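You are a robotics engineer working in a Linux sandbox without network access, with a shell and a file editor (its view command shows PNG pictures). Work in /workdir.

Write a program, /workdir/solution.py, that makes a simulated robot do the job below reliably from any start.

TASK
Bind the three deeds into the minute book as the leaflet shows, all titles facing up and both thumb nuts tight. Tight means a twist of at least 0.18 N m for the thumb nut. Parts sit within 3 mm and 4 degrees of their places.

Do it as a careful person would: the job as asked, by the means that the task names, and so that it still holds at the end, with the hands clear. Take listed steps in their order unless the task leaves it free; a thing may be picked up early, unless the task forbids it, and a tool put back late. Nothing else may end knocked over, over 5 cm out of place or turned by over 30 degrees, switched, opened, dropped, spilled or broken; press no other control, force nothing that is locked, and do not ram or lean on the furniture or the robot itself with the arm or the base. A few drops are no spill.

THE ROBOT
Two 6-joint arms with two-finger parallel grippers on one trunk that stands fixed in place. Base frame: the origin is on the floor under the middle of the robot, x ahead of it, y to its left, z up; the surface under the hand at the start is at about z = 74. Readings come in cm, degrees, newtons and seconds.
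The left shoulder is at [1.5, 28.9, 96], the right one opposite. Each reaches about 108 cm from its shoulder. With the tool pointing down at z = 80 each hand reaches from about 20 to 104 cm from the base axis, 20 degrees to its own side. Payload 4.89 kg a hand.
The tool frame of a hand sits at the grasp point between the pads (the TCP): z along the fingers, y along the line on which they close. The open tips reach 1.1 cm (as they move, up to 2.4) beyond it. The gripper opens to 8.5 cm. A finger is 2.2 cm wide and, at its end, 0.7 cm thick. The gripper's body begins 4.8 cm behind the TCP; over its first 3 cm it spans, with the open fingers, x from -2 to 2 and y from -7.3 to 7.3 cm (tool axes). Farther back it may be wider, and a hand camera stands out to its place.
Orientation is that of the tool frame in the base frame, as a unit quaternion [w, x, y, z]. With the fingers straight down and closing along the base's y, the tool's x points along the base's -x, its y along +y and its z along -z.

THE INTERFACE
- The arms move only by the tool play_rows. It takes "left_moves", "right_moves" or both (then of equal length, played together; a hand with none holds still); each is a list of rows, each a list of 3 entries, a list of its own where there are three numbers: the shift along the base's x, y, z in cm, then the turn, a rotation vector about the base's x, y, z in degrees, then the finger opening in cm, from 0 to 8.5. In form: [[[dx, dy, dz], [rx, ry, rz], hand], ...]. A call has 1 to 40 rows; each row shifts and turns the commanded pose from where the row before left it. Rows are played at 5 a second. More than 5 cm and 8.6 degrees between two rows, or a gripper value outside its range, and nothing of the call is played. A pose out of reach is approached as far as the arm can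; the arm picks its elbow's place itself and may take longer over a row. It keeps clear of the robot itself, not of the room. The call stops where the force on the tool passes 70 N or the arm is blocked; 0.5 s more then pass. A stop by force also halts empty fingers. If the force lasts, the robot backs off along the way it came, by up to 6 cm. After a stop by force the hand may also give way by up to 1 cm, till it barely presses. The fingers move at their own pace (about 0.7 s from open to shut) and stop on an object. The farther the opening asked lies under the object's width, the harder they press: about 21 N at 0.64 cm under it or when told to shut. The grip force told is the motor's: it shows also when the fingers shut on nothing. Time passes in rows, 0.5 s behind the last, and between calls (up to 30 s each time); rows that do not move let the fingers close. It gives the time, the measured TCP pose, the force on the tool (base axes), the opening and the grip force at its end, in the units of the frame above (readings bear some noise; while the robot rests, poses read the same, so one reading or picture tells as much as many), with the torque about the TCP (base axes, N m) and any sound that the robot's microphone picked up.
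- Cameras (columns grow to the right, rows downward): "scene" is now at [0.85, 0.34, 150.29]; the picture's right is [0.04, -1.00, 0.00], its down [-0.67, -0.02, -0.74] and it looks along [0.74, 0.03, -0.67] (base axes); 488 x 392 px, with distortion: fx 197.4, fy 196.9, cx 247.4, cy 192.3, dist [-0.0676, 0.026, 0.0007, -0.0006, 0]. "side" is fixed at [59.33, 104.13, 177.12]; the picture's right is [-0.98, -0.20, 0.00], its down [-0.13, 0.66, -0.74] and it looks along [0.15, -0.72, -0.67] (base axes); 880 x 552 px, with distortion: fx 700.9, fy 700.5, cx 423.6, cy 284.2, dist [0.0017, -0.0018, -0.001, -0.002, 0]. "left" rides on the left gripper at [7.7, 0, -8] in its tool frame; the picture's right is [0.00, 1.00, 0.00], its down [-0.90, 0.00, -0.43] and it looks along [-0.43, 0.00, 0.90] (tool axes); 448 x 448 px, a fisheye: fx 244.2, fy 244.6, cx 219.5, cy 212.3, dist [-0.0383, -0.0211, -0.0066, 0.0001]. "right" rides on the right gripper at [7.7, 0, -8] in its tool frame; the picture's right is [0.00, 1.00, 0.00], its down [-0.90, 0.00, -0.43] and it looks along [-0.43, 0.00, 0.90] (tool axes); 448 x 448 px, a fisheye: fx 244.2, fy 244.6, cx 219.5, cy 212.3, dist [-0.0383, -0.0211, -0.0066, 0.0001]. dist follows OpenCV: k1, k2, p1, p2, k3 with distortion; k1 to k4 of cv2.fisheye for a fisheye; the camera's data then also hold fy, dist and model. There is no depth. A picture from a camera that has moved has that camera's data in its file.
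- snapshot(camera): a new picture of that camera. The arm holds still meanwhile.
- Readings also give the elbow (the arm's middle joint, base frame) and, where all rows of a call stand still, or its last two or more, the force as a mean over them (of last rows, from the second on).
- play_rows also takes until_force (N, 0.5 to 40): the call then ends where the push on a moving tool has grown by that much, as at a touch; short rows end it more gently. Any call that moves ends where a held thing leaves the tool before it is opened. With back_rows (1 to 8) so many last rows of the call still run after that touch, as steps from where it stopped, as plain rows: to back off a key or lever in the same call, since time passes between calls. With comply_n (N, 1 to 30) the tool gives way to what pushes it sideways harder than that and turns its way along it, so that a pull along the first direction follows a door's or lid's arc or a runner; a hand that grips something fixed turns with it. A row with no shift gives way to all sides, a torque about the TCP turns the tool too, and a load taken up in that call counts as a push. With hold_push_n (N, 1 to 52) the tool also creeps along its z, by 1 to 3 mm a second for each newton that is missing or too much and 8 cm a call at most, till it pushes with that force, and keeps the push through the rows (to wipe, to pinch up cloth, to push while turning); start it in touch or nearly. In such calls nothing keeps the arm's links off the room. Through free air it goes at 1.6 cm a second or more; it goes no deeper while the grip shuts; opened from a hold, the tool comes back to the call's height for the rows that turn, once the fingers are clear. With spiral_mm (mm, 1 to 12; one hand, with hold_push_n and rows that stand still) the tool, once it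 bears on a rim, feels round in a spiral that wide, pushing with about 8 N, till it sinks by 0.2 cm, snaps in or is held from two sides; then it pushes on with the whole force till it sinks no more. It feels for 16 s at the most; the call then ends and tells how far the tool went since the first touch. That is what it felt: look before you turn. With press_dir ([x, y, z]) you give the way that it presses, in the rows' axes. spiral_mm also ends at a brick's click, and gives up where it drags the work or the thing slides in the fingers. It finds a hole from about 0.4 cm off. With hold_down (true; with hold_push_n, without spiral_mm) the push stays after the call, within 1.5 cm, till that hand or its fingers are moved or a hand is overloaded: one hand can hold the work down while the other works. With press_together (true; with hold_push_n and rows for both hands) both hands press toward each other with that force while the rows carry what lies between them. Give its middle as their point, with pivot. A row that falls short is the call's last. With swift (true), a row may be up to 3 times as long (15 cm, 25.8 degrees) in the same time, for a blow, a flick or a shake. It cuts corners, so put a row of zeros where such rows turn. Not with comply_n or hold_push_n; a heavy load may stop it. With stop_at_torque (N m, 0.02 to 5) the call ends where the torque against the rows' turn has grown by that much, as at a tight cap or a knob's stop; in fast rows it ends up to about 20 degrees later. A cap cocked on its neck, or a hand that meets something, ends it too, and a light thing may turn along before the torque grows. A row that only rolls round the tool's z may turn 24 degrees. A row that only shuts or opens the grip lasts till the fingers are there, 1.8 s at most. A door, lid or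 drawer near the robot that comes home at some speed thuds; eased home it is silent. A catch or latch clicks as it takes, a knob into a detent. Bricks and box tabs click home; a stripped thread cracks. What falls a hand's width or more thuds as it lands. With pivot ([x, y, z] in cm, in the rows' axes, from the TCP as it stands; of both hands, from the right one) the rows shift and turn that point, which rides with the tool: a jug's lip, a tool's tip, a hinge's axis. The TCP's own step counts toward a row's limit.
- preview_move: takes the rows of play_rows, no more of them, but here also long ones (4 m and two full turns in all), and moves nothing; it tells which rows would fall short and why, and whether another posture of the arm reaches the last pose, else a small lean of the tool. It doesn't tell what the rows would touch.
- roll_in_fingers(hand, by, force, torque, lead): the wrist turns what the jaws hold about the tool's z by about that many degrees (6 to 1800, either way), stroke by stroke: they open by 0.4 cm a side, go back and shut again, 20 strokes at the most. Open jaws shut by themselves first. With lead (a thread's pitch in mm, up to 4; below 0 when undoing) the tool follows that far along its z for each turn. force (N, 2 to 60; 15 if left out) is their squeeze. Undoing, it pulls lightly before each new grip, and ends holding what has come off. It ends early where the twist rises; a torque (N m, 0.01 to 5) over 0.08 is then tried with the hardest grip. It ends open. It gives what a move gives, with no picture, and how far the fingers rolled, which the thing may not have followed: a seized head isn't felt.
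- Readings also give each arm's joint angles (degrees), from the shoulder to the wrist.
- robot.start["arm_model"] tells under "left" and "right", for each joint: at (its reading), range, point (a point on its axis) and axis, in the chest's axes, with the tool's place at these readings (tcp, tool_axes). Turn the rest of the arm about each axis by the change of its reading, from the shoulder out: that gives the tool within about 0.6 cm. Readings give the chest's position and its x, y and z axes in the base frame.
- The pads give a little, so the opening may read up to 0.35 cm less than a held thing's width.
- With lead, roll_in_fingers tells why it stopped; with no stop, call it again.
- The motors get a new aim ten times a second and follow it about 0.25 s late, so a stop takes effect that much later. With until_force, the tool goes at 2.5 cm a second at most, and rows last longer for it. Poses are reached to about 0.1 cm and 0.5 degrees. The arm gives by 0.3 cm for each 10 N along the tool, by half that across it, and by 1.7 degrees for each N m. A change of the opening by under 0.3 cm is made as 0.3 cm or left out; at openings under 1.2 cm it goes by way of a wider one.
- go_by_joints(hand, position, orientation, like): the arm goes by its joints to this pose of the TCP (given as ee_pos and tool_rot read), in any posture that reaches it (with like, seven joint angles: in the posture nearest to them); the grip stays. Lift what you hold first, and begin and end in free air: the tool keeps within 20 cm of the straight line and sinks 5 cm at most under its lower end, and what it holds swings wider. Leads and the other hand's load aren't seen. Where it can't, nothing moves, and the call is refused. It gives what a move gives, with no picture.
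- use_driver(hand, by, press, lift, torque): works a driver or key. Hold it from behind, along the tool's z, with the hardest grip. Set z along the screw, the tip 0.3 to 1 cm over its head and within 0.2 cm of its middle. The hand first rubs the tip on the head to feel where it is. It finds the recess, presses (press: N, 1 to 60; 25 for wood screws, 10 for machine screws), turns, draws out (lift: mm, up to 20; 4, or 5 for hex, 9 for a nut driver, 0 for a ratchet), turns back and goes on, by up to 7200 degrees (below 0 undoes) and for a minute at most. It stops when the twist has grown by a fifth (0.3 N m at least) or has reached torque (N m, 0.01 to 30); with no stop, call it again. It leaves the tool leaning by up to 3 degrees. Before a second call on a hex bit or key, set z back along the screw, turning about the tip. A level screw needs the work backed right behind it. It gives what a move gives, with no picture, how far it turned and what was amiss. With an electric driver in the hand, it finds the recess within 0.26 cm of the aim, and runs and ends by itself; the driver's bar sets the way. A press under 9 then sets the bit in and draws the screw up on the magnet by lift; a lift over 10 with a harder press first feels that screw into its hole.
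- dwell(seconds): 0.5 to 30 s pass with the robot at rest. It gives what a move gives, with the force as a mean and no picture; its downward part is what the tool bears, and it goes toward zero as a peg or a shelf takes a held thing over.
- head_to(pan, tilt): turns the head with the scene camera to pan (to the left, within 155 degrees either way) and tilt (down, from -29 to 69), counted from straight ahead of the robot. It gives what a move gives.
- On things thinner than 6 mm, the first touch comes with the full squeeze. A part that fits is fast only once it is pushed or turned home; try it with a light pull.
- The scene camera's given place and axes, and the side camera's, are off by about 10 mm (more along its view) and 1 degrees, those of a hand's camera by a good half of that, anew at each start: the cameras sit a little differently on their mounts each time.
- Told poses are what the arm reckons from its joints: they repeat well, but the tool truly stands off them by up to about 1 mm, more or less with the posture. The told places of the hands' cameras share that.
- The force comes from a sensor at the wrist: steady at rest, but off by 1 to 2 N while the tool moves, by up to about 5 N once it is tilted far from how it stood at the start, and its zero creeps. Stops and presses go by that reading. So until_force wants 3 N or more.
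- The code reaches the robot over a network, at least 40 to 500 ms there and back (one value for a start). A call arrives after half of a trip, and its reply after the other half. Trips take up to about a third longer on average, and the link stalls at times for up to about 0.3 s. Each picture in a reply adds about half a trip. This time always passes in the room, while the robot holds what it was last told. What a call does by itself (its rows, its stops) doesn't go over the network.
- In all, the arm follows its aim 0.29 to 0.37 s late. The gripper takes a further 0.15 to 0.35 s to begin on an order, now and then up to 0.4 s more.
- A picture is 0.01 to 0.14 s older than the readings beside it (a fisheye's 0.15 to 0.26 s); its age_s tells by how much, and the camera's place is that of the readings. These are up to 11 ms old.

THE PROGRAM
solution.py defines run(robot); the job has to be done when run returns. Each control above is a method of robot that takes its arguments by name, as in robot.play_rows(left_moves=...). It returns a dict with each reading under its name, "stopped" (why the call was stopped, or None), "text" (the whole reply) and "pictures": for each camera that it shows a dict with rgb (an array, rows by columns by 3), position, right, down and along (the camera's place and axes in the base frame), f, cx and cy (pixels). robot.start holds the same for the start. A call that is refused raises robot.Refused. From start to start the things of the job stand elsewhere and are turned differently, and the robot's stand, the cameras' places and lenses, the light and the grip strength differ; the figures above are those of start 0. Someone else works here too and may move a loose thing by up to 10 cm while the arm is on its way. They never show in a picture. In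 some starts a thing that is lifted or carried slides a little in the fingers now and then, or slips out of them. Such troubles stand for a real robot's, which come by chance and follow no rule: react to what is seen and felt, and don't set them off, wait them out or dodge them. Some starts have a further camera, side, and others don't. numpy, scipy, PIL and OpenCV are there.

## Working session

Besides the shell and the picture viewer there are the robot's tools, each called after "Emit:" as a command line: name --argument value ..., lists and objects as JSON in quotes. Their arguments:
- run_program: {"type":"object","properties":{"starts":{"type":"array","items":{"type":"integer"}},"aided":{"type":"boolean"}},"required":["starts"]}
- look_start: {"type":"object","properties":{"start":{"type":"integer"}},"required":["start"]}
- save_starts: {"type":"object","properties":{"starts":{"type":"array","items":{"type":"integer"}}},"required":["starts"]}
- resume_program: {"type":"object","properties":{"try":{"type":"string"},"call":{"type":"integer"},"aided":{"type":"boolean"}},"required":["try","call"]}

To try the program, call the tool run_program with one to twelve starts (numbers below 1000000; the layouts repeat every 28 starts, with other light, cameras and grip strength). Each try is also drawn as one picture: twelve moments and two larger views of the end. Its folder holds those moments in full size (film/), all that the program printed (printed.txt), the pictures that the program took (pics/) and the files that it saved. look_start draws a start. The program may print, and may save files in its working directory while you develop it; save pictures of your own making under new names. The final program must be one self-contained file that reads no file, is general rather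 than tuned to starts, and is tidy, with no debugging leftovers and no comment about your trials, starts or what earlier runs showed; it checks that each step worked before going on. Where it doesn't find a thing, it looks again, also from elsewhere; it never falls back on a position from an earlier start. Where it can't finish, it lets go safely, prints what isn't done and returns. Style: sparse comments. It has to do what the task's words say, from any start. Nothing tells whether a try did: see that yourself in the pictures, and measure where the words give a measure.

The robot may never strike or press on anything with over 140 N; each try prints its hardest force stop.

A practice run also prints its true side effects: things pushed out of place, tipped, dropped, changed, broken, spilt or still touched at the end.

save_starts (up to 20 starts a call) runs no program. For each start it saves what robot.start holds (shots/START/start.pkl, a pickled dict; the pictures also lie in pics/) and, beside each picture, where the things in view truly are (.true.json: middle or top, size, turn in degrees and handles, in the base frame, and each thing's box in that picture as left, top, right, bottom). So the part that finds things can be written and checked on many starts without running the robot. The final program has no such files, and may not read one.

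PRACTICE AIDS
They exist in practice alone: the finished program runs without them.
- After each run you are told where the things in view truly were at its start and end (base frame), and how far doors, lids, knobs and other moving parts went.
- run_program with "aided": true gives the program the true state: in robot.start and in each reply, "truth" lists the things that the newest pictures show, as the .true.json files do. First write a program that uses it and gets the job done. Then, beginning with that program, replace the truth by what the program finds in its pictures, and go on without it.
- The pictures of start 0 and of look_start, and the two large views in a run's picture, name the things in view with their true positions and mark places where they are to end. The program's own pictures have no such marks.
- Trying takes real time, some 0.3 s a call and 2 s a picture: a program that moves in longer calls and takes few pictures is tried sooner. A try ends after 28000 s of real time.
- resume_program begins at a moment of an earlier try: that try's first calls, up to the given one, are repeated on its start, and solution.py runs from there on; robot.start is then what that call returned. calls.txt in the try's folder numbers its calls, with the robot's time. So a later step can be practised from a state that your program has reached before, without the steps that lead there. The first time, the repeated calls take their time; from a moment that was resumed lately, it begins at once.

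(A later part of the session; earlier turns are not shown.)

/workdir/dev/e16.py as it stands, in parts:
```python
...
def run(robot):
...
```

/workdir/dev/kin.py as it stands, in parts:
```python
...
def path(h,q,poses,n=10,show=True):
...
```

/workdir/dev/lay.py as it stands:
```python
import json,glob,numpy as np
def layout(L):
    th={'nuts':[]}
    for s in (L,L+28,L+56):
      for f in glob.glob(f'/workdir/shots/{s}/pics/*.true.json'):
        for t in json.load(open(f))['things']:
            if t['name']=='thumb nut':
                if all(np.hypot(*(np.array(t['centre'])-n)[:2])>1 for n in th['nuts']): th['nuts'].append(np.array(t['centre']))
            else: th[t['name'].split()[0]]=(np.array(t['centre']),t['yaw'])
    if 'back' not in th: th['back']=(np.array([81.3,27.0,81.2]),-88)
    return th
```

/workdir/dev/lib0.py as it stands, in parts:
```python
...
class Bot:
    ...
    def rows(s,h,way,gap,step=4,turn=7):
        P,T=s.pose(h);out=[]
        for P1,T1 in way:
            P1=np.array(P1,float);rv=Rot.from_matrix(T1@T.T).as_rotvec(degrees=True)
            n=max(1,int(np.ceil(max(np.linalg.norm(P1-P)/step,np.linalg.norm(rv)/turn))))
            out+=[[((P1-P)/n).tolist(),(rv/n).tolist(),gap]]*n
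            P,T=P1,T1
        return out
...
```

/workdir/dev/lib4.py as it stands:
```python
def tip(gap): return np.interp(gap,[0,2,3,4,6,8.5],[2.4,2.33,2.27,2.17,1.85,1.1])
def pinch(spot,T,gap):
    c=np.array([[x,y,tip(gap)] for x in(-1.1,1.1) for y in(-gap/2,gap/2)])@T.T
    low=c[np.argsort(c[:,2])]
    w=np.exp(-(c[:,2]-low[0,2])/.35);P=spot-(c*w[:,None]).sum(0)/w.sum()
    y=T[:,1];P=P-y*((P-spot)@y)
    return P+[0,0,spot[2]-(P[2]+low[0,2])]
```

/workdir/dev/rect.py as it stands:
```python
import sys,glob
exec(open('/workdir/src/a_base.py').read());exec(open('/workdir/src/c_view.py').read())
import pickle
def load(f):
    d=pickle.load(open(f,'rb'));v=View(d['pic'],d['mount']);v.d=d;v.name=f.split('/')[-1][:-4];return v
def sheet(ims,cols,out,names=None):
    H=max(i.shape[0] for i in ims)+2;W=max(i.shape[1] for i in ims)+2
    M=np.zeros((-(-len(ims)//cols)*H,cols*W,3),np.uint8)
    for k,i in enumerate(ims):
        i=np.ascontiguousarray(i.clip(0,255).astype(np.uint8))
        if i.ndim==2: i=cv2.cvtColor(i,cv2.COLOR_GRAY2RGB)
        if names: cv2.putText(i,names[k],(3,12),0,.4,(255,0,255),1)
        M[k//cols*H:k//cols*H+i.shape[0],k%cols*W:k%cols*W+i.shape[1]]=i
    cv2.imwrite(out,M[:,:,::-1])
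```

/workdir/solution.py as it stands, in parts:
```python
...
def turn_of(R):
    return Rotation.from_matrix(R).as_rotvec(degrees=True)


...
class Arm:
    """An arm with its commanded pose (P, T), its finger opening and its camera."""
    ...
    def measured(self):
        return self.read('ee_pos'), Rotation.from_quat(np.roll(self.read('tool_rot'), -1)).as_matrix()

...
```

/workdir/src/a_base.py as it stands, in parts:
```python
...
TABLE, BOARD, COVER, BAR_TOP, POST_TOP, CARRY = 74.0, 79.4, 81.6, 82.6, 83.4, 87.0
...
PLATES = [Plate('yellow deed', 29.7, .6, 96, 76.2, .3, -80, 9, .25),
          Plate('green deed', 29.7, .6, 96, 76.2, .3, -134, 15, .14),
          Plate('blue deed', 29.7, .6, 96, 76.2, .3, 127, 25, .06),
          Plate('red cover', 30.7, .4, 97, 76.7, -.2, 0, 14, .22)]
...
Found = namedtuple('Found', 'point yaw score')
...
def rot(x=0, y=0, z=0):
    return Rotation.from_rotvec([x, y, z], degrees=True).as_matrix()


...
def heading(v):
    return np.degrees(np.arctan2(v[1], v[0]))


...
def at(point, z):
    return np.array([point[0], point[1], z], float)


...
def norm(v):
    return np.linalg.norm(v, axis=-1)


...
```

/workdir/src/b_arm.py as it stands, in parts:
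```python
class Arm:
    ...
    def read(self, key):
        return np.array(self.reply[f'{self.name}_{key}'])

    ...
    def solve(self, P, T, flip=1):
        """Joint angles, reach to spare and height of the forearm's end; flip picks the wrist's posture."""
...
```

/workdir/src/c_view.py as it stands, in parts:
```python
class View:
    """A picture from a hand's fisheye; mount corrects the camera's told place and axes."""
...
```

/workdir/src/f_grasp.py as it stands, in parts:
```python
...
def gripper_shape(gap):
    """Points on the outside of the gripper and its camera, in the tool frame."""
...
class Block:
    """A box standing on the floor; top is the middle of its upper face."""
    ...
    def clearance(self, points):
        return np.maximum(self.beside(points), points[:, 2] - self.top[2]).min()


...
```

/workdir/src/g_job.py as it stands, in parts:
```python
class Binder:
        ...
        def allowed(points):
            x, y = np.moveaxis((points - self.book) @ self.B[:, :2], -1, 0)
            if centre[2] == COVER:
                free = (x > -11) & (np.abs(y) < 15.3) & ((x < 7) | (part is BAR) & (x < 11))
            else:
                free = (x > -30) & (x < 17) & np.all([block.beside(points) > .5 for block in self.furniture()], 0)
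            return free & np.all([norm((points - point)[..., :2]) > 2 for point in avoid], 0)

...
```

```bash
cd /workdir && cat src/g_job.py
```

```text
class Binder:
    def __init__(self, robot):
        self.arms = self.left, self.right = Arm(robot, 'left'), Arm(robot, 'right')
        self.book = self.yaw = self.B = self.overview = None
        self.racks, self.misses, self.used = {}, [], []

    def place(self, x, y, z):
        """A point given in the book's axes: x toward the posts, y to the left."""
        return at(self.book + self.B @ [x, y, 0], z)

    def other(self, arm):
        return self.left if arm is self.right else self.right

    def look_over(self, y):
        self.right.park()
        self.left.rise(104)
        self.left.sweep(np.array([62, y, 124.]), leaning(0, 15), gap=8.5)
        return self.left.look()

    def survey(self):
        """Finds the book, and calibrates both hand cameras on its back board."""
        for y in (18, 0, 35, -15):
            view = self.look_over(y)
            board = find_board(view, [84, y], 30, range(-30, 31, 2))
            if board.score > .3:
                break
        else:
            raise Trouble('the book was not found')
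        pose, cast = np.hstack(board[:2]), find_cast(view, board.point)
        for arm in self.arms:
            self.other(arm).park()
            views = []
            for tilt, roll, distance in ((10, 0, 36), (25, 80, 36), (25, -80, 36), (35, -150, 30)):
                T = leaning(arm.bearing(pose[:3]), tilt, roll * arm.side)
                P = pose[:3] - T @ (distance * EYE_AXES @ [0, -.21, .98] + EYE)
                arm.sweep(*arm.within_reach(at(P, max(P[2], 103)), T, spare=2), gap=8.5)
                views.append(arm.look())
            fitted, mount, support = fit_board(views, pose, fixed=arm is self.right)
            if support < 60:
                raise Trouble('the back board was not seen well enough')
            pose = fitted if arm is self.left else (pose + fitted) / 2
            arm.calibrate(mount, cast if arm is self.left else find_cast(views[0], pose))
        self.right.park()
        self.book, self.yaw, self.B = at(pose, BOARD), pose[3], rot(z=pose[3])

    # The deeds and the cover

    def locate(self, plate):
        """The arm on the plate's side, and the plate as that hand's camera sees it from close by."""
        for y in (None, 0, 14, -14):
            if y is not None:
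                self.overview = self.look_over(self.book[1] + y)
            if self.overview is None:
                continue
            found, arm = max(((find_plate(self.overview, plate, self.place(0, -36 * arm.side, 0), 22, arm.side), arm)
                              for arm in self.arms), key=lambda pair: pair[0].score)
            for _ in range(3):
                if found.score < .45:
                    break
                self.other(arm).park()
                arm.rise(104)
                R, before = rot(z=found.yaw), found.point
                arm.sweep(*arm.vantage(before + R @ [-8, 0, 0], before + R @ [-12, 9 * arm.side, 21], found.yaw), gap=3)
                found = find_plate(arm.look(), plate, before, 14, arm.side)
                if found.score > .55 and norm(found.point - before) < 4:
                    return arm, found
        raise Trouble(f'the {plate.name} was not found')

    def plan_plate(self, arm, plate, centre, yaw):
        """The grip on the top edge that best suits both the rack and the book.

        Gives the reach to spare, the grip's pose, the tool's axes over the book and the holes in the tool frame.
        """
        plans = []
        for lean in sorted(range(-20, 31), key=abs):
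            T = leaning(yaw, lean)
            P = centre + T[:, 2]
            level = self.B @ rot(y=4) @ rot(z=-arm.side * lean) @ rot(y=-90) @ rot(z=-90 * arm.side) @ DOWN
            holes = (at(centre, plate.holes) - P) @ T
            spare = min(arm.spare(self.place(9.3, 0, z) - level @ holes, level, -1) for z in (82.5, 84.5))
            plans.append((min(spare, arm.spare(P, T) + .3, 3), P, T, level, holes))
        return max(plans, key=lambda plan: plan[0])

    def grip_plate(self, arm, plate, P, T, yaw):
        back = toward(yaw)
        arm.sweep(*arm.within_reach(P + 9 * UP, T, back, .3), gap=3)
        arm.travel(arm.within_reach(P + 4.5 * UP, T, back, .3))
        if arm.touch(P) > .3 or abs(arm.grip(0) - plate.thick + .1) > .35:
            arm.grip(3)
            raise Trouble(f'the {plate.name} was missed')

    def draw_nearer(self, arm, plate, found):
        """Slides a plate along its slot where no one grip reaches both the rack and the book."""
        back = toward(found.yaw)
        for by in np.arange(0, 6, .5):
            if self.plan_plate(arm, plate, found.point - by * back, found.yaw)[0] > 1:
                break
        if by:
            T = max((leaning(found.yaw, lean) for lean in range(0, 31, 3)), key=lambda T: min(2, arm.spare(found.point + T[:, 2], T)))
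            P = found.point + T[:, 2]
            self.grip_plate(arm, plate, P, T, found.yaw)
            arm.move((P + .3 * UP, T), (P + .3 * UP - by * back, T), (P - by * back, T), step=.3)
            arm.grip(3)
            arm.rise(104)
        return found._replace(point=found.point - by * back)

    def watching(self, eye):
        """A pose for the free hand that looks down on the posts from behind the held plate."""
        poses = []
        for azimuth in range(-45, 46, 5):
            for tilt in range(25, 46, 5):
                for roll in (155, 165, 175, -175, -165):
                    T = leaning(azimuth, tilt, roll)
                    for back in range(14):
                        P = self.place(9.3, 0, POST_TOP + 20) - back * toward(azimuth) - T @ EYE
                        joints, spare, height = eye.solve(P, T)
                        if spare > 1.5:
                            if height > 105 and 0 < joints[6] < 170:
                                poses.append((back + .02 * (abs(azimuth) + tilt - abs(roll)), P, T, azimuth))
                            break
        if not poses:
            raise Trouble('the posts cannot be watched')
        _, P, T, azimuth = min(poses, key=lambda pose: pose[0])
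        return (at(P - 8 * toward(azimuth), 108), T), (P, T)

    def align(self, arm, eye, holes, thick, hover):
        """Brings the held part's holes over the posts, as the eye's camera sees them."""
        posts = self.place(9.3, 0, POST_TOP + hover + thick)
        for attempt in range(6):
            view, (P, T) = eye.look(), arm.measured()
            centre = at(posts, (P + T @ holes)[2] + thick / 2)
            seen = find_holes(view, centre, self.B, 2.2)
            seen = find_holes(view, centre, self.B, 4.5) if seen is None else seen
            if seen is None:
                raise Trouble('the holes were not seen')
            middle, askew = seen.mean(0), heading((seen[1] - seen[0]) @ self.B) - 90
            if attempt and abs(askew) < .4 and norm((middle - posts)[:2]) < .08:
                return
            R = rot(z=-askew if abs(askew) > .4 else 0)
            if not arm.move((posts + R @ (arm.P - middle), R @ arm.T), step=1):
                raise Trouble('the holes could not be brought over the posts')

    def thread_plate(self, arm, eye, plate, holes):
        def bending():
            return arm.read('torque') @ self.B[:, 1]

        for _ in range(2):
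            self.align(arm, eye, holes, plate.thick, .3)
            above, free = (arm.P, arm.T), bending()
            if arm.feel_down((.75, .4, .35, .35), lambda: free - bending() > .25):
                return
            arm.move((at(arm.P, above[0][2] + .3), arm.T), step=.5)
        raise Trouble(f'the {plate.name} did not go onto the posts')

    def lay(self, plate):
        arm, found = self.locate(plate)
        self.racks.setdefault(arm.name, {}).setdefault(plate.name, found)
        found, eye = self.draw_nearer(arm, plate, found), self.other(arm)
        _, P, T, level, holes = self.plan_plate(arm, plate, found.point, found.yaw)
        approach, watch = self.watching(eye)
        self.grip_plate(arm, plate, P, T, found.yaw)
        arm.travel(*(arm.within_reach(P + z * UP, T, toward(found.yaw), .3) for z in (1.5, 4, 7, 12, 17, 22, 26)))
        arm.crossed = True
        P = self.place(9.3, 0, POST_TOP + 1.2) - level @ holes
        behind = P + self.B @ [-6, 0, 1]
        try:
            arm.travel(*arm.crossing())
            arm.travel((behind + 19 * UP, level), (behind, level), step=3, turn=6)
            eye.sweep(*approach)
            eye.travel(watch)
            arm.travel((P, level), step=2)
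            self.thread_plate(arm, eye, plate, holes)
            arm.grip(plate.thick + .6)
            arm.shift(self.B @ [-4.5, 0, 0], step=.5)
            laid = self.shows(eye.look(), plate)
        finally:
            self.let_go(arm)
            if norm(eye.P - watch[0]) < 1:
                eye.travel(approach)
            eye.park()
            arm.park()
        if not laid:
            raise Trouble(f'the {plate.name} does not lie on the book')

    def shows(self, view, plate):
        return view.flat(self.place(6, 0, COVER), self.B, (2, 12), .2, likeness(view, plate)).mean() > .5

    def let_go(self, arm):
        """Sets down whatever the hand still holds, and opens it."""
        if arm.gap == 0:
            if arm.grip(0) > .2:
                arm.touch(arm.within_reach(at(arm.P, TABLE + 2), arm.T, spare=0)[0], force=4)
            arm.grip(float(arm.read('finger_gap')) + 1.2)
            if arm.crossed:
                arm.shift(-5 * arm.T[:, 2], step=.5)

    # The clamp bar and the nuts

    def furniture(self):
        """The plinth, the stack, the posts, the leaflet's ground and the racks."""
        blocks = [Block(self.book, self.yaw, 23.9, 32.6), Block(at(self.book, COVER), self.yaw, 22.2, 30.9),
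                  Block(self.place(9.3, 0, POST_TOP + 1), self.yaw, 2.5, 10.5), Block(self.place(38, 0, 101), self.yaw, 40, 70)]
        for plates in self.racks.values():
            centre, yaw = np.mean([p.point for p in plates.values()], 0), np.mean([p.yaw for p in plates.values()])
            blocks.append(Block(at(centre, 80), yaw, 24.5, 15.4))
        return blocks

    def spot(self, view, part, centre, reach, avoid=()):
        """A loose part on the surface at centre's height, the table or the cover."""
        def allowed(points):
            x, y = np.moveaxis((points - self.book) @ self.B[:, :2], -1, 0)
            if centre[2] == COVER:
                free = (x > -11) & (np.abs(y) < 15.3) & ((x < 7) | (part is BAR) & (x < 11))
            else:
                free = (x > -30) & (x < 17) & np.all([block.beside(points) > .5 for block in self.furniture()], 0)
            return free & np.all([norm((points - point)[..., :2]) > 2 for point in avoid], 0)

        return (find_nut if part is NUT else find_bar)(view, centre, reach, allowed)

    def scan(self, part, surface):
        """Looks for a part from one place after another; gives it and the other parts round it, as blocks."""
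        if surface == COVER:
            places, reach = [(self.left, -9, 0, 112)], 16
        else:
            places, reach = [(self.left, -17, 20, 122), (self.right, -17, -20, 122), (self.left, -8, 40, 118),
                             (self.right, -8, -40, 118), (self.left, -24, 0, 110)], 32
        for arm, x, y, z in places:
            self.other(arm).park()
            arm.rise(CARRY + 2.5)
            centre = self.place(0 if surface == COVER else -8, y, surface)
            arm.sweep(*arm.vantage(centre, self.place(x, y, z), self.yaw), gap=8.5)
            view = arm.look()
            found = self.spot(view, part, centre, reach, self.misses)
            if found:
                near = [(kind, self.spot(view, kind, found.point, 12, [found.point])) for kind in {NUT, BAR} - {part} | {NUT}]
                return found, [Block(seen.point + kind.height * UP, seen.yaw, kind.length, kind.width) for kind, seen in near if seen]
        self.misses = []
        return None, []

    def look_closer(self, arm, part, found, twist):
        self.other(arm).park()
        arm.rise(CARRY + 2.5)
        arm.sweep(*arm.vantage(found.point, at(found.point, 98), twist), gap=part.width + 1)
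        seen = self.spot(arm.look(), part, found.point, 2)
        if not seen:
            self.misses.append(found.point)
            raise Trouble(f'the {part.name} is not where it was seen')
        return seen._replace(yaw=found.yaw + (seen.yaw - found.yaw + 90) % 180 - 90)

    def take(self, arm, part, P, T):
        arm.sweep(*arm.within_reach(at(P, CARRY + 2.5), T, spare=.3), gap=part.width + 1)
        arm.travel((at(P, max(P[2] + 1.5, CARRY)), T))
        arm.settle(.1)
        short = arm.touch(P)
        if 0 < short < .4:
            arm.shift(.15 * UP)
        if short >= .4 or abs(arm.grip(0) - part.width + .05) > .3:
            arm.grip(part.width + 1)
            raise Trouble(f'the {part.name} was missed')
        grip = arm.measured()[0]
        arm.rise(CARRY + 2.5)
        return grip

    def plan_fetch(self, arms, part, found, blocks):
        """The best arm, grip and set-down pose to bring a part onto the cover."""
        if part is BAR:
            twists, ends, spots = (found.yaw, found.yaw + 180), (self.yaw + 90, self.yaw - 90), [(-4, 0)]
        else:
            twists = ends = range(0, 360, 15)
            spots = [spot for spot in ((-1.5, -11), (-7, -11), (-1.5, 11), (-7, 11)) if spot not in self.used]
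        furniture, plans = self.furniture(), []
        for arm in arms:
            tried = set()
            for cost, twist, lean, P, T in grasps(arm, part, found.point, twists, furniture + blocks):
                if lean not in tried:
                    tried.add(lean)
                    for spot in spots:
                        for more, _, _, Q, U in grasps(arm, part, self.place(*spot, COVER), ends, furniture[2:], [lean], [0])[:1]:
                            plans.append((cost + more / 2, arm, twist, (P, T), (Q, U), spot))
        if not plans:
            raise Trouble(f'the {part.name} cannot be reached')
        return min(plans, key=lambda plan: plan[0])[1:]

    def fetch(self, part, found=None, blocks=()):
        """Brings a part onto the cover, where the left hand can grip it at the slant that the posts need."""
        if not found:
            found, blocks = self.scan(part, TABLE)
        if not found:
            raise Trouble(f'no {part.name} was found')
        arm, twist, *_ = self.plan_fetch(self.arms, part, found, list(blocks))
        found = self.look_closer(arm, part, found, twist)
        _, _, grip, (P, T), spot = self.plan_fetch([arm], part, found, list(blocks))
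        self.take(arm, part, *grip)
        arm.sweep(at(P, CARRY + 2.5), T)
        arm.travel((P + UP, T))
        arm.touch(P - .3 * UP, force=4, step=.25)
        arm.grip(part.width + 1.2)
        arm.rise(CARRY + 2.5)
        self.used.append(spot)

    def staged(self, part):
        """A part lying on the cover; one is fetched if there is none."""
        for _ in range(2):
            found, blocks = self.scan(part, COVER)
            if not found:
                self.used = []
                self.fetch(part)
            elif part is BAR and abs((found.yaw - self.yaw) % 180 - 90) > 20:
                self.fetch(part, found, blocks)
            else:
                return found
        raise Trouble(f'the {part.name} did not stay on the cover')

    def fit_bar(self):
        arm, posts = self.left, self.place(9.3, 0, POST_TOP + .4 + BAR.low)
        slants = [(self.B @ rot(y=-roll) @ leaning(-90, lean, 180), lean) for roll in range(15) for lean in (45, 40, 50, 55)]
        T, lean = max(slants, key=lambda slant: min(.7, arm.spare(pinch(posts, slant[0], 2), slant[0])))
        found = self.look_closer(arm, BAR, self.staged(BAR), self.yaw + 90)
        U = leaning((found.yaw - self.yaw) % 180 + self.yaw - 180, lean, 180)
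        holes = (found.point + .5 * UP - self.take(arm, BAR, pinch(found.point + BAR.low * UP, U, 2), U)) @ U
        P = self.place(9.3, 0, POST_TOP + 1.2) - T @ holes
        arm.sweep(at(P - 4 * toward(self.yaw), CARRY + 2.5), T)
        arm.travel((P - 2 * toward(self.yaw), T), (P, T), step=2)
        for _ in range(2):
            self.align(arm, arm, holes, BAR.height, .4)
            above, free = arm.P, arm.give()[2]
            if arm.feel_down((.75, .35, .35, .35), lambda: arm.give()[2] - free > .14):
                break
            arm.move((at(arm.P, above[2] + .3), arm.T), step=.5)
        else:
            arm.travel((P - 13 * toward(self.yaw), T))
            raise Trouble('the clamp bar did not go onto the posts')
        arm.grip(3.2)
        arm.rise(CARRY)

    def start_nut(self, post, azimuth):
        """Takes a nut from the cover and starts it on the post's thread; gives the post's place as felt."""
        arm, T = self.left, leaning(azimuth + 20, 35)
        found = self.look_closer(arm, NUT, self.staged(NUT), azimuth + 20)
        held = self.take(arm, NUT, pinch(found.point + NUT.low * UP, T, 2.5), T) - found.point
        arm.sweep(at(post + held, CARRY + 2), T)
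        for offset in spiral(.2, .55):
            axis = at(post + offset, POST_TOP)
            arm.travel((axis + held + .4 * UP, T))
            arm.settle()
            free = arm.give()[2]
            if not (arm.shift(-(.8 + free) * UP, step=.3) and arm.swivel(axis, -40) and arm.shift(.55 * UP, step=.3)):
                break
            if arm.give()[2] < free - .17:
                axis = axis + at(arm.give(), 0)
                arm.shift(-.35 * UP)
                arm.grip(3.3)
                return axis
            arm.shift(.3 * UP)
        else:
            arm.travel((self.place(2, 0, CARRY), T))
        raise Trouble('the thumb nut did not catch the thread')

    def spin(self, axis, azimuth, cycles):
        """Runs the nut down by rubbing the open pads along it, each in turn."""
        T, R = leaning(azimuth, 35), rot(z=azimuth)
        centre = pinch(at(axis, BAR_TOP + .25), T, 2.5) - .1 * R[:, 0]
        self.left.swivel(axis, azimuth - heading(self.left.T[:, 1]) + 90, gap=3.3)
        orbit = [(centre + R @ [1.15 * np.cos(t), .7 * np.clip(1.6 * np.sin(t), -1, 1), 0], T) for t in np.arange(8) * np.pi / 4]
        if not self.left.move((centre, T), *orbit * cycles, orbit[0], (centre, T)):
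            raise Trouble('the thumb nut could not be run down')

    def clasp(self, axis, azimuth):
        """Shuts the fingers on the nut; gives the post's place, bettered by how the hand gives way."""
        arm, T = self.left, leaning(azimuth, 35)
        arm.swivel(axis, azimuth - heading(arm.T[:, 1]) + 90, gap=3.3)
        arm.move((pinch(at(axis, BAR_TOP + .25), T, 2.5), T))
        if abs(arm.grip(0) - NUT.width) > .3:
            raise Trouble('the thumb nut is not on its post')
        offset = T[:, 1] * (arm.give() @ T[:, 1])
        arm.shift(offset)
        return axis + offset

    def screw(self, y):
        arm, post = self.left, self.place(9.3, y, POST_TOP)
        azimuth = arm.bearing(post)
        axis, cycles, firm = self.start_nut(post, azimuth), 24, 0
        for _ in range(20):
            if cycles:
                axis = self.clasp(axis, azimuth)
                arm.grip(3.3)
                self.spin(axis, azimuth, cycles)
            axis = self.clasp(axis, azimuth + 40)
            stopped = not arm.swivel(axis, -80, step=4, stop_at_torque=.3)
            twist = arm.read('torque')[2]
            arm.grip(3.3)
            twist -= arm.read('torque')[2]
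            print('stroke', stopped, round(twist, 2))
            firm = firm + 1 if stopped or twist > .1 else 0
            cycles = 0 if firm else 4
            if firm == 3:
                arm.rise(CARRY + 2.5)
                return
        raise Trouble('the thumb nut did not come tight')

    def attempt(self, step, *arguments, tries=4):
        """Does a step, and starts it anew after a mishap."""
        for left in range(tries)[::-1]:
            try:
                return step(*arguments)
            except Trouble as trouble:
                print(f'{trouble}; ' + ('trying again' if left else 'giving up'))
                for arm in self.arms:
                    self.let_go(arm)
                    arm.park()
                if not left:
                    raise


def run(robot):
    job = Binder(robot)
    steps = [('find the book', job.survey), *((f'lay the {plate.name}', job.lay, plate) for plate in PLATES),
             ('bring the first nut', job.fetch, NUT), ('bring the second nut', job.fetch, NUT), ('bring the clamp bar', job.fetch, BAR),
             ('fit the clamp bar', job.fit_bar), ('tighten the right nut', job.screw, -4), ('tighten the left nut', job.screw, 4)]
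    try:
        while steps:
            job.attempt(*steps[0][1:])
            steps.pop(0)
        for arm in job.arms:
            arm.park()
    except (Trouble, robot.Refused) as trouble:
        print(f'Stopped: {trouble}. Not done:', ', '.join(step[0] for step in steps) or 'parking the hands')
    else:
        print('The deeds are bound and both nuts are tight.')
```

```bash
cd /workdir && cat > dev/dbg.py <<'EOF'


import pickle as _pk, time as _time, traceback as _tb
np.set_printoptions(precision=2, suppress=True, linewidth=220)
_N=[0];TRUTH={};VERB=[True]
_move=Arm.move
_SKIP=('left_','right_','time','chest','head','left joints','right joints','stops so')
def _mv(s,*way,**kw):
    ok=_move(s,*way,**kw);r=s.reply;h=s.name
    for t in r.get('truth') or []: TRUTH[t['name']]=t
    P,T=s.measured()
    print('  t=%.0f'%r['time'],h[0],P,'dP',P-s.P,'dR',turn_of(T@s.T.T).round(1),'F',r[h+'_contact_force'],'M',r[h+'_torque'],'g',r[h+'_finger_gap'],r[h+'_grip_force'],*(['NOTOK q',np.round(r[h+'_joint angles']).astype(int)] if not ok else []),
          *[l for l in r['text'].split('\n') if not l.startswith(_SKIP)])
    return ok
Arm.move=_mv
def _look(s,name=''):
    r=s.robot.snapshot(camera=s.name);p=r['pictures'][s.name]
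    for t in r.get('truth') or []: TRUTH[t['name']]=t
    n='v%03d%s'%(_N[0],name);_N[0]+=1
    _pk.dump({'pic':p,'mount':s.mount,'cast':s.cast,'P':s.P,'T':s.T,'hand':s.name,'truth':r.get('truth')},open(n+'.pkl','wb'))
    cv2.imwrite(n+'.png',p['rgb'][:,:,::-1]);print('LOOK',n,s.name,'|',*['%s %s y%.1f t%.1f z%s;'%(t['name'],t['centre'],t['yaw'],t['tilt'],t.get('foot_top_z')) for t in r.get('truth') or [] if t['name'].split()[0] in('thumb','clamp','back','yellow','green','blue','red')]);return View(p,s.mount,s.cast)
Arm.look=_look
def _log(f):
    def g(*a,**k):
        t=_time.process_time();r=f(*a,**k);print('FIND',f.__name__,*[x.name for x in a if isinstance(x,(Plate,Part))],str(r).replace('\n',' ').replace('np.float64','').replace('array',''),'%.1fs'%(_time.process_time()-t));return r
    return g
find_plate,find_nut,find_bar,find_holes,fit_board,find_cast=map(_log,(find_plate,find_nut,find_bar,find_holes,fit_board,find_cast))
def side(robot,name):
    r=robot.snapshot(camera='side');cv2.imwrite(name+'.png',r['pictures']['side']['rgb'][:,:,::-1])
    return r.get('truth')


EOF
cat > dev/dbg2.py <<'EOF'


def _step(f):
    def g(s,*a,**k):
        print('STEP',f.__name__,*[x.name if hasattr(x,'name') else x for x in a if not isinstance(x,(list,np.ndarray,Found))],'t=%.0f'%max(x.reply['time'] for x in s.arms),flush=True)
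        r=f(s,*a,**k)
        _pk.dump({'job':{k:v for k,v in s.__dict__.items() if k in('book','yaw','B')},'racks':{k:{n:tuple(p) for n,p in v.items()} for k,v in s.racks.items()},'cal':[(x.mount,x.cast) for x in s.arms]},open('state.pkl','wb'))
        return r
    return g
for _n in ('survey','lay','draw_nearer','fetch','fit_bar','screw','start_nut','spin','take','thread_plate'):
    if hasattr(Binder,_n): setattr(Binder,_n,_step(getattr(Binder,_n)))
EOF
cat > dev/build.sh <<'EOF'
#!/bin/bash
cd /workdir
if [ "$1" = final ]; then cat src/*.py > solution.py; else
cat src/[a-f]*.py dev/dbg.py src/[g-z]*.py dev/dbg2.py $1 > solution.py; fi
python3 -m py_compile solution.py && wc -l solution.py
EOF
chmod +x dev/build.sh; sed -i "s/View(d\['pic'\],d\['mount'\])/View(d['pic'],d['mount'],d.get('cast',np.zeros(2)))/" dev/rect.py; head -c 300 src/c_view.py | head -5; for f in src/*.py; do tail -c 30 $f | xxd | tail -1; done; dev/build.sh; cat dev/t13.py; python3 - <<'EOF'
import pickle
d=pickle.load(open('/workdir/shots/0/start.pkl','rb'));print(d.keys());print(d['text'] if 'text' in d else '')
EOF
nproc; free -g
```

```text
class View:
    """A picture from a hand's fisheye; mount corrects the camera's told place and axes."""

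    def __init__(self, picture, mount, cast):
        self.rgb = picture['rgb'].astype(np.float32)
1006 solution.py
import sys;sys.path.insert(0,'/workdir/dev')
exec(open('/workdir/src/a_base.py').read());exec(open('/workdir/src/b_arm.py').read());exec(open('/workdir/dev/lib4.py').read())
from lay import layout
import pickle,json,glob
class Rb: start=pickle.load(open('/workdir/shots/0/start.pkl','rb'))
L_,R_=Arm(Rb,'left'),Arm(Rb,'right')
for L in range(28):
    th=layout(L);c,yaw=th['back'];B=rot(z=yaw+90);book=at(c,BOARD);post=book+B@[9.3,0,4]
    out='%2d'%L
    for k,arm in(('yellow',R_),('blue',R_),('green',L_),('red',L_)):
        c,yaw=th[k];yaw=(yaw+90)%180-90;top=97 if k=='red' else 96;best=None
        for al in range(-30,31,2):
            Td=leaning(yaw,al);G=at(c,top)+Td[:,2]
            Tp=B@rot(y=4)@rot(z=-arm.side*al)@rot(y=-90)@rot(z=-90*arm.side)@DOWN
            H=Td.T@(at(c,76.2 if k!='red' else 76.7)-G);P=post+[0,0,1.2]-Tp@H
            s1=arm.spare(G+[0,0,1.5],Td);s2=min(arm.spare(P,Tp,-1),arm.spare(P-[0,0,2],Tp,-1))
            sc=min(s1,s2,2)-.01*abs(al)
            if best is None or sc>best[0]: best=(sc,al,s1,s2)
        out+=' | %s al %3d %5.1f %5.1f'%(k[0],*best[1:])
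    best=None
    for lean in range(30,66,5):
        for be in range(0,21,2):
            T=B@rot(y=-be)@leaning(-90,lean,180);P=pinch(at(post,POST_TOP+.6),T,2)
            s=min(L_.spare(P,T),L_.spare(P-[0,0,2],T));sc=min(s,.8)*10-be*.5-abs(lean-45)*.02
            if best is None or sc>best[0]: best=(sc,lean,be,s,L_.solve(P,T)[0][4:].round())
    out+=' | bar lean %d be %d %.1f %s'%best[1:]
    print(out)
dict_keys(['stopped', 'text', 'time', 'left_ee_pos', 'left_tool_rot', 'left_contact_force', 'left_torque', 'left_finger_gap', 'left_grip_force', 'left_joint angles', 'left_elbow', 'right_ee_pos', 'right_tool_rot', 'right_contact_force', 'right_torque', 'right_finger_gap', 'right_grip_force', 'right_joint angles', 'right_elbow', 'chest position', 'chest axes', 'head pan, tilt', 'pictures', 'arm_model'])
time: 0.0
left_ee_pos: [54.97, 11.05, 110.47]
left_tool_rot: [0.0, 0.0, 1.0, 0.0]
left_contact_force: [0.0, 0.0, 0.0]
left_torque: [0.0, 0.0, 0.0]
left_finger_gap: 8.52
left_grip_force: 0.0
left_joint angles: [19.0, 9.9, 0.0, 84.8, 94.7, 90.0, 19.0]
left_elbow: [12.7, 39.01, 137.89]
right_ee_pos: [57.11, -35.49, 112.99]
right_tool_rot: [-0.001, 0.0, 1.0, 0.0]
right_contact_force: [0.0, 0.0, 0.0]
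right_torque: [0.0, 0.0, 0.0]
right_finger_gap: 8.52
right_grip_force: 0.1
right_joint angles: [-7.8, 0.8, 0.0, 91.1, 91.8, 90.0, -7.9]
right_elbow: [6.7, -41.4, 138.5]
chest position: [0.02, -0.01, 95.99]
chest axes: [[1.0, 0.0001, 0.0], [-0.0001, 1.0, 0.0], [0.0, 0.0, 1.0]]
head pan, tilt: [2.1, 42.2]
2
               total        used        free      shared  buff/cache   available
Mem:               3           0           3           0           0           3
Swap:              0           0           0bash: xxd: command not found
bash: xxd: command not found
bash: xxd: command not found
bash: xxd: command not found
bash: xxd: command not found
bash: xxd: command not found
bash: xxd: command not found
```

```bash
cd /workdir && cat > dev/fake.py <<'EOF'
import sys,glob,pickle,time;sys.path.insert(0,'/workdir/dev')
from lay import layout
exec(''.join(open(f).read() for f in sorted(glob.glob('/workdir/src/*.py'))))
np.set_printoptions(precision=1,suppress=True,linewidth=200)
class Fake:
    class Refused(Exception): pass
    def __init__(s,L):
        s.start=pickle.load(open(f'/workdir/shots/{L}/start.pkl','rb'));s.th=th=layout(L);s.t=0;s.calls=0;s.pics=0
        s.a={n:Arm(s,n) for n in('left','right')};s.held={n:None for n in s.a};s.flip={n:1 for n in s.a};s.gap={n:8.5 for n in s.a}
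        c,y=th['back'];s.book,s.yaw=at(c,BOARD),(y+180)%180-90
        s.obj={'bar':[at(th['clamp'][0],TABLE),th['clamp'][1],2]}
        for i,n in enumerate(th['nuts']): s.obj['nut%d'%i]=[at(n,TABLE),0,2.5]
        for p in PLATES:
            c,y=th[p.name.split()[0]];s.obj[p.name]=[at(c,p.top),(y+90)%180-90,p.thick-.1]
        s.warn=set();s.step=''
    def snapshot(s,camera):
        s.pics+=1;s.cam=camera;return {'pictures':{camera:None}}
    def play_rows(s,left_moves=None,right_moves=None,**o):
        s.calls+=1;text='';stopped=None
        for n,rows in(('left',left_moves),('right',right_moves)):
            if rows is None: continue
            a=s.a[n];assert 1<=len(rows)<=40
            for by,ab,g in rows:
                assert norm(by)<=5 and norm(ab)<=8.6 and 0<=g<=8.5,(by,ab,g)
                if g==0 and s.gap[n]>0:
                    k=min(s.obj,key=lambda k:norm(s.obj[k][0]-a.P-1.5*a.T[:,2]))
                    if norm(s.obj[k][0]-a.P-1.5*a.T[:,2])<3.5: s.held[n]=(k,(s.obj[k][0]-a.P)@a.T,a.T.T@rot(z=s.obj[k][1]))
                if g>0 and s.held[n]:
                    k,p,R=s.held[n];s.obj[k][:2]=a.P+a.T@p,heading((a.T@R)[:,0]);s.held[n]=None
                    if k[:3] in('nut','bar') and s.obj[k][0][2]<81.8: s.obj[k][0][2]=COVER
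                s.gap[n]=g
                a.P=a.P+by;a.T=rot(*ab)@a.T;s.t+=max(.2,norm(by)/2.5 if 'until_force' in o else 0)
                q,sp,h=a.solve(a.P,a.T,s.flip[n])
                if abs(q[5])<6 : s.near=True
                if abs(a.T[2,2])<.5 and abs(a.P[0]-50)<.1 and abs(abs(a.P[1])-28.6)<30:
                    s.flip[n]=1 if a.T[2,2]<0 else -1
                if sp<0: s.warn.add((s.step,n,'reach'))
                if abs(q[6])>175: s.warn.add((s.step,n,'q7'))
                if not -95<q[1]<112 or q[3]>164: s.warn.add((s.step,n,'q2/4'))
                pts=a.P+gripper_shape(max(g,1))@a.T.T
                bl={'plinth':Block(s.book,s.yaw,23.7,32.4),'table':Block(at(s.book,TABLE),0,200,200),'leaf':Block(at(s.book+rot(z=s.yaw)@[38,0,0],100),s.yaw,40,70)}
                for p in PLATES:
                    c=s.obj[p.name]
                    if c[0][2]>94 and not(s.held[n] and s.held[n][0]==p.name): bl[p.name]=Block(c[0],c[1],p.length,.6)
                for k,b in bl.items():
                    if b.clearance(pts)<0.1: s.warn.add((s.step,n,'hit',k))
                o2=s.a['left' if n=='right' else 'right']
                if norm(o2.P-12*o2.T[:,2]-a.P+12*a.T[:,2])<20: s.warn.add((s.step,n,'close'))
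            s.t+=.8
            if 'stop_at_torque' in o: stopped='torque'
        r={'stopped':stopped,'text':text,'time':s.t}
        for n,a in s.a.items():
            P=a.P.copy()
            if s.held[n] and s.held[n][0][:3]=='nut' and s.step=='screw' and len(rows)<3 and rows[-1][0][2]>.2 and rows[-1][0][2]<.29: P[2]-=.3
            r.update({n+'_ee_pos':P,n+'_tool_rot':np.roll(Rotation.from_matrix(a.T).as_quat(),1),n+'_torque':np.zeros(3),n+'_contact_force':np.zeros(3),
              n+'_finger_gap':s.obj[s.held[n][0]][2] if s.held[n] else s.gap[n],n+'_joint angles':a.solve(a.P,a.T,s.flip[n])[0]})
        return r
class View:
    def __init__(s,*a): pass
def find_board(view,c,r,y): return Found(F.book,F.yaw,1)
def fit_board(v,pose,fixed=False): return np.r_[F.book,F.yaw],np.zeros(6),100
def find_cast(*a): return np.zeros(2)
def find_plate(view,plate,centre,reach,side):
    c,y,_=F.obj[plate.name];return Found(c,y,1.*(norm((c-centre)[:2])<reach*1.3))
def finder(key):
    def f(view,centre,reach,allowed=None):
        for k,(c,y,_) in F.obj.items():
            if k[:3]==key and abs(c[2]-centre[2])<.1 and np.abs(c-centre).max()<reach and (not allowed or allowed(c)): return Found(c.copy(),y%180,1)
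    return f
find_nut,find_bar=finder('nut'),finder('bar')
def find_holes(view,centre,R,reach): return np.array([centre+R@[0,-4,0],centre+R@[0,4,0]])
Binder.shows=lambda *a:True
_at=Binder.attempt
def _att(s,step,*a,**k):
    F.step=step.__name__+(' '+a[0].name if a and hasattr(a[0],'name') else '');t=time.process_time();t0=F.t;r=_at(s,step,*a,**k)
    if V: print('   ',F.step,'%.0fs cpu %.1f'%(F.t-t0,time.process_time()-t))
    return r
Binder.attempt=_att
V=len(sys.argv)==2
for L in map(int,sys.argv[1:]) if sys.argv[1:] else range(28):
    F=Fake(L);print('== layout',L,len(F.th['nuts']),'nuts');run(F);print('t %.0f calls %d pics %d'%(F.t,F.calls,F.pics),sorted(F.warn),flush=True)
EOF
python3 dev/fake.py 2
```

```text
== layout 2 2 nuts
    survey 46s cpu 0.1
    lay yellow deed 66s cpu 0.2
    lay green deed 58s cpu 0.5
    lay blue deed 62s cpu 0.2
    lay red cover 59s cpu 0.4
    fetch thumb nut 24s cpu 0.8
    fetch thumb nut 23s cpu 0.6
the clamp bar cannot be reached; trying again
the clamp bar cannot be reached; trying again
the clamp bar cannot be reached; trying again
the clamp bar cannot be reached; giving up
Stopped: the clamp bar cannot be reached. Not done: bring the clamp bar, fit the clamp bar, tighten the right nut, tighten the left nut
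t 353 calls 140 pics 34 [('lay blue deed', 'right', 'q7'), ('lay green deed', 'left', 'q7'), ('lay red cover', 'left', 'q7'), ('lay yellow deed', 'right', 'q7')]
```

```bash
cd /workdir && python3 - <<'EOF'
import sys;sys.path.insert(0,'dev')
from lay import layout
import numpy as np
np.set_printoptions(precision=1,suppress=True,linewidth=200)
exec(open('src/a_base.py').read())
for L in range(28):
    th=layout(L);c,y=th['back'];y=(y+180)%180-90;B=rot(z=y)
    f=lambda p:((p-c)@B)[:2]
    print(L,c[:2],'%.0f'%y,'bar',f(th['clamp'][0]),'%.0f'%((th['clamp'][1]-y)%180),'nuts',*[f(n) for n in th['nuts']],'|',*['%s %s %.0f'%(k[0],f(th[k][0]),(th[k][1]+90-y)%180-90) for k in('yellow','blue','green','red')])
EOF
```

```text
0 [86.4  4. ] -5 bar [-19.5   7.1] 90 nuts [-4.  44.7] [  3.8 -20.5] | y [ -0.1 -36.6] 6 b [ -1.  -27.7] 6 g [-5.6 22.9] 0 r [-5.6 31.9] 0
1 [83.2 19.9] 1 bar [-17.1   0.9] 108 nuts [-11.3  20.2] [  7.5 -18.1] | y [ -0.7 -36.8] -4 b [ -0.2 -27.8] -4 g [-1.6 28. ] 7 r [-2.8 37.1] 7
2 [79.5 28.6] 1 bar [-15.6   1.8] 93 nuts [-5.5 20.1] [-21.4  -7.9] | y [ -4.6 -31.4] -6 b [ -3.7 -22.4] -6 g [ 2.1 29.8] -4 r [ 2.7 38.8] -4
3 [83.1 16.4] -2 bar [-17.9   0.5] 99 nuts [-15.1  21.8] [-18.8 -17.3] | y [  2.2 -38.4] -19 b [  5.  -29.8] -19 g [ 3.2 27.5] -1 r [ 3.3 36.5] -1
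4 [81.3  6.2] -5 bar [-16.4  -3.6] 82 nuts [-10.8  20.4] [-12.8 -19.5] | y [ -2.9 -38. ] -5 b [ -2.1 -29.1] -5 g [ 7.5 29.7] 11 r [ 6.  38.5] 11
5 [88.9 24.2] 4 bar [-16.5   3.6] 116 nuts [-19.7  27.4] [ -0.7 -20.2] | y [ -2.4 -37.4] -1 b [ -2.3 -28.4] -1 g [-0.9 27.1] -11 r [ 0.9 36. ] -11
6 [85.3 16.3] -5 bar [-17.9  -4.1] 79 nuts [-15.8  13.6] [  0.1 -21.6] | y [ -2.8 -38.9] 10 b [ -4.4 -30.1] 10 g [-3.5 21.8] 3 r [-4.  30.8] 3
7 [86.5 20.2] -5 bar [-17.6   2.9] 69 nuts [ 5.1 44.1] [-17.  -13.5] | y [ -2.6 -38.4] 21 b [ -5.8 -30. ] 21 g [-3.7 25.5] 2 r [-4.1 34.5] 2
8 [79.  29.4] 3 bar [-17.9  -5.1] 101 nuts [-16.9  22.3] [-12.7 -29.5] | y [  5.4 -38.1] 1 b [  5.3 -29.1] 1 g [ 2.5 25.8] 16 r [ 0.  34.5] 16
9 [84.1 25.1] -1 bar [-15.5  -5.5] 96 nuts [-17.1 -18.8] [  4.9 -20.5] | y [ -5.9 -39.4] -15 b [ -3.6 -30.8] -15 g [ 6.9 29.7] -14 r [ 9.1 38.5] -14
10 [83.4 23.6] 1 bar [-17.3 -11.3] 82 nuts [-17.1  11.3] [  3.5 -19.7] | y [  2.8 -37.7] -10 b [  4.4 -28.8] -10 g [-2.4 29. ] -22 r [ 1.  37.4] -22
11 [87.2 13.1] -3 bar [-16.3   3.1] 91 nuts [-4.8 20.6] [-10.6 -21. ] | y [  0.2 -38.4] 10 b [ -1.5 -29.5] 10 g [ 1.9 27.6] -5 r [ 2.7 36.6] -5
12 [84.2  1.9] -7 bar [-17.5   4.3] 85 nuts [-17.7  21.9] [-16.8  -8.3] | y [ -5.9 -36.1] -7 b [ -4.8 -27.1] -7 g [-2.1 28. ] -2 r [-1.8 37.1] -2
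13 [82.2 23.6] -2 bar [-15.7   0.3] 95 nuts [-9.2 19.9] [-18.4 -14.8] | y [ -1.7 -36.4] -14 b [  0.4 -27.6] -14 g [-3. 30.] -17 r [-0.3 38.6] -17
14 [79.2 19.7] 6 bar [-17.1  -0. ] 103 nuts [-18.2  28.1] [ -9.  -45.9] | y [ -5.4 -32.6] -4 b [ -4.8 -23.6] -4 g [ 1.9 22.6] -1 r [ 1.9 31.7] -1
15 [82.8 12.1] 1 bar [-15.   11.7] 102 nuts [-18.  -15.5] [  3.  -19.1] | y [  7.3 -36.4] -8 b [  8.5 -27.5] -8 g [-4.2 29.9] -13 r [-2.2 38.6] -13
16 [89.5 17.2] -4 bar [-16.5  -4.6] 83 nuts [-15.2  16.4] [-18.4 -16.1] | y [  1.1 -37.5] 24 b [ -2.6 -29.3] 24 g [ 2.2 27.3] -9 r [ 3.5 36.2] -9
17 [82.5  3.8] -4 bar [-11.4  18.8] 3 nuts [-15.9  -9.1] [-16.6   6.1] | y [  9.  -37.1] 10 b [  7.4 -28.3] 10 g [ 0.3 26.5] 7 r [-0.9 35.4] 7
18 [86.9 25. ] 3 bar [-16.3 -11.4] 65 nuts [ 7.4 20.6] [ -3.  -21.3] | y [ -2.2 -39.3] -14 b [  0.1 -30.5] -14 g [-2.3 30.2] -11 r [-0.6 39. ] -11
19 [81.3 27. ] 2 bar [-14.7   6.9] 88 nuts [-19.5  11. ] [-17.3 -13.1] | y [  1.9 -38.1] 13 b [ -0.2 -29.3] 13 g [-0.4 28.9] 13 r [-2.4 37.7] 13
20 [82.8 23.9] -1 bar [-16.9   6.9] 94 nuts [-16.4  20.8] [ -2.5 -44.3] | y [  1.9 -36.5] -5 b [  2.8 -27.5] -5 g [ 0.7 31.1] 13 r [-1.5 39.9] 13
21 [81.1 17.8] 6 bar [-17.9   3. ] 69 nuts [-15.9  19.3] [-18.  -19.3] | y [ -4.  -36.9] -4 b [ -3.4 -27.9] -4 g [ 1.6 29.5] -2 r [ 1.8 38.5] -2
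22 [87.9 15.9] -5 bar [-15.2  -8.3] 86 nuts [-18.2  20.9] [-20.1 -11.9] | y [  2.  -35.2] 4 b [  1.3 -26.2] 4 g [ 2.  27.8] 3 r [ 1.6 36.8] 3
23 [83.6 17.7] -1 bar [-16.7 -15.8] 67 nuts [-12.4  20.8] [  1.  -21.7] | y [  3.4 -37.9] -6 b [  4.2 -28.9] -6 g [ 4.  29.6] 4 r [ 3.4 38.6] 4
24 [85.3 11.6] 0 bar [-16.9  -8.9] 103 nuts [-12.8  19.6] [  6.1 -46.2] | y [  0.4 -32.8] -3 b [  0.9 -23.8] -3 g [-5.6 28.8] -13 r [-3.6 37.6] -13
25 [83.5  1.6] -6 bar [-18.8  14.1] 108 nuts [-6.5 20.4] [ -1.  -19.2] | y [  5.1 -38.5] 23 b [  1.6 -30.1] 23 g [-0.9 29. ] -10 r [ 0.6 37.8] -10
26 [82.3  5.5] -6 bar [-16.3  -1. ] 83 nuts [ 4.8 20.6] [-17.6 -12.8] | y [ -4.6 -35.1] 0 b [ -4.6 -26. ] 0 g [ 5.9 29.3] 6 r [ 5.  38.2] 6
27 [86.7 14.2] 1 bar [-15.1  -1.4] 90 nuts [-19.4  -1.8] [-19.6 -10.7] | y [  6.2 -38.7] 12 b [  4.3 -29.9] 12 g [-3.  23.2] 11 r [-4.8 31.9] 11
```

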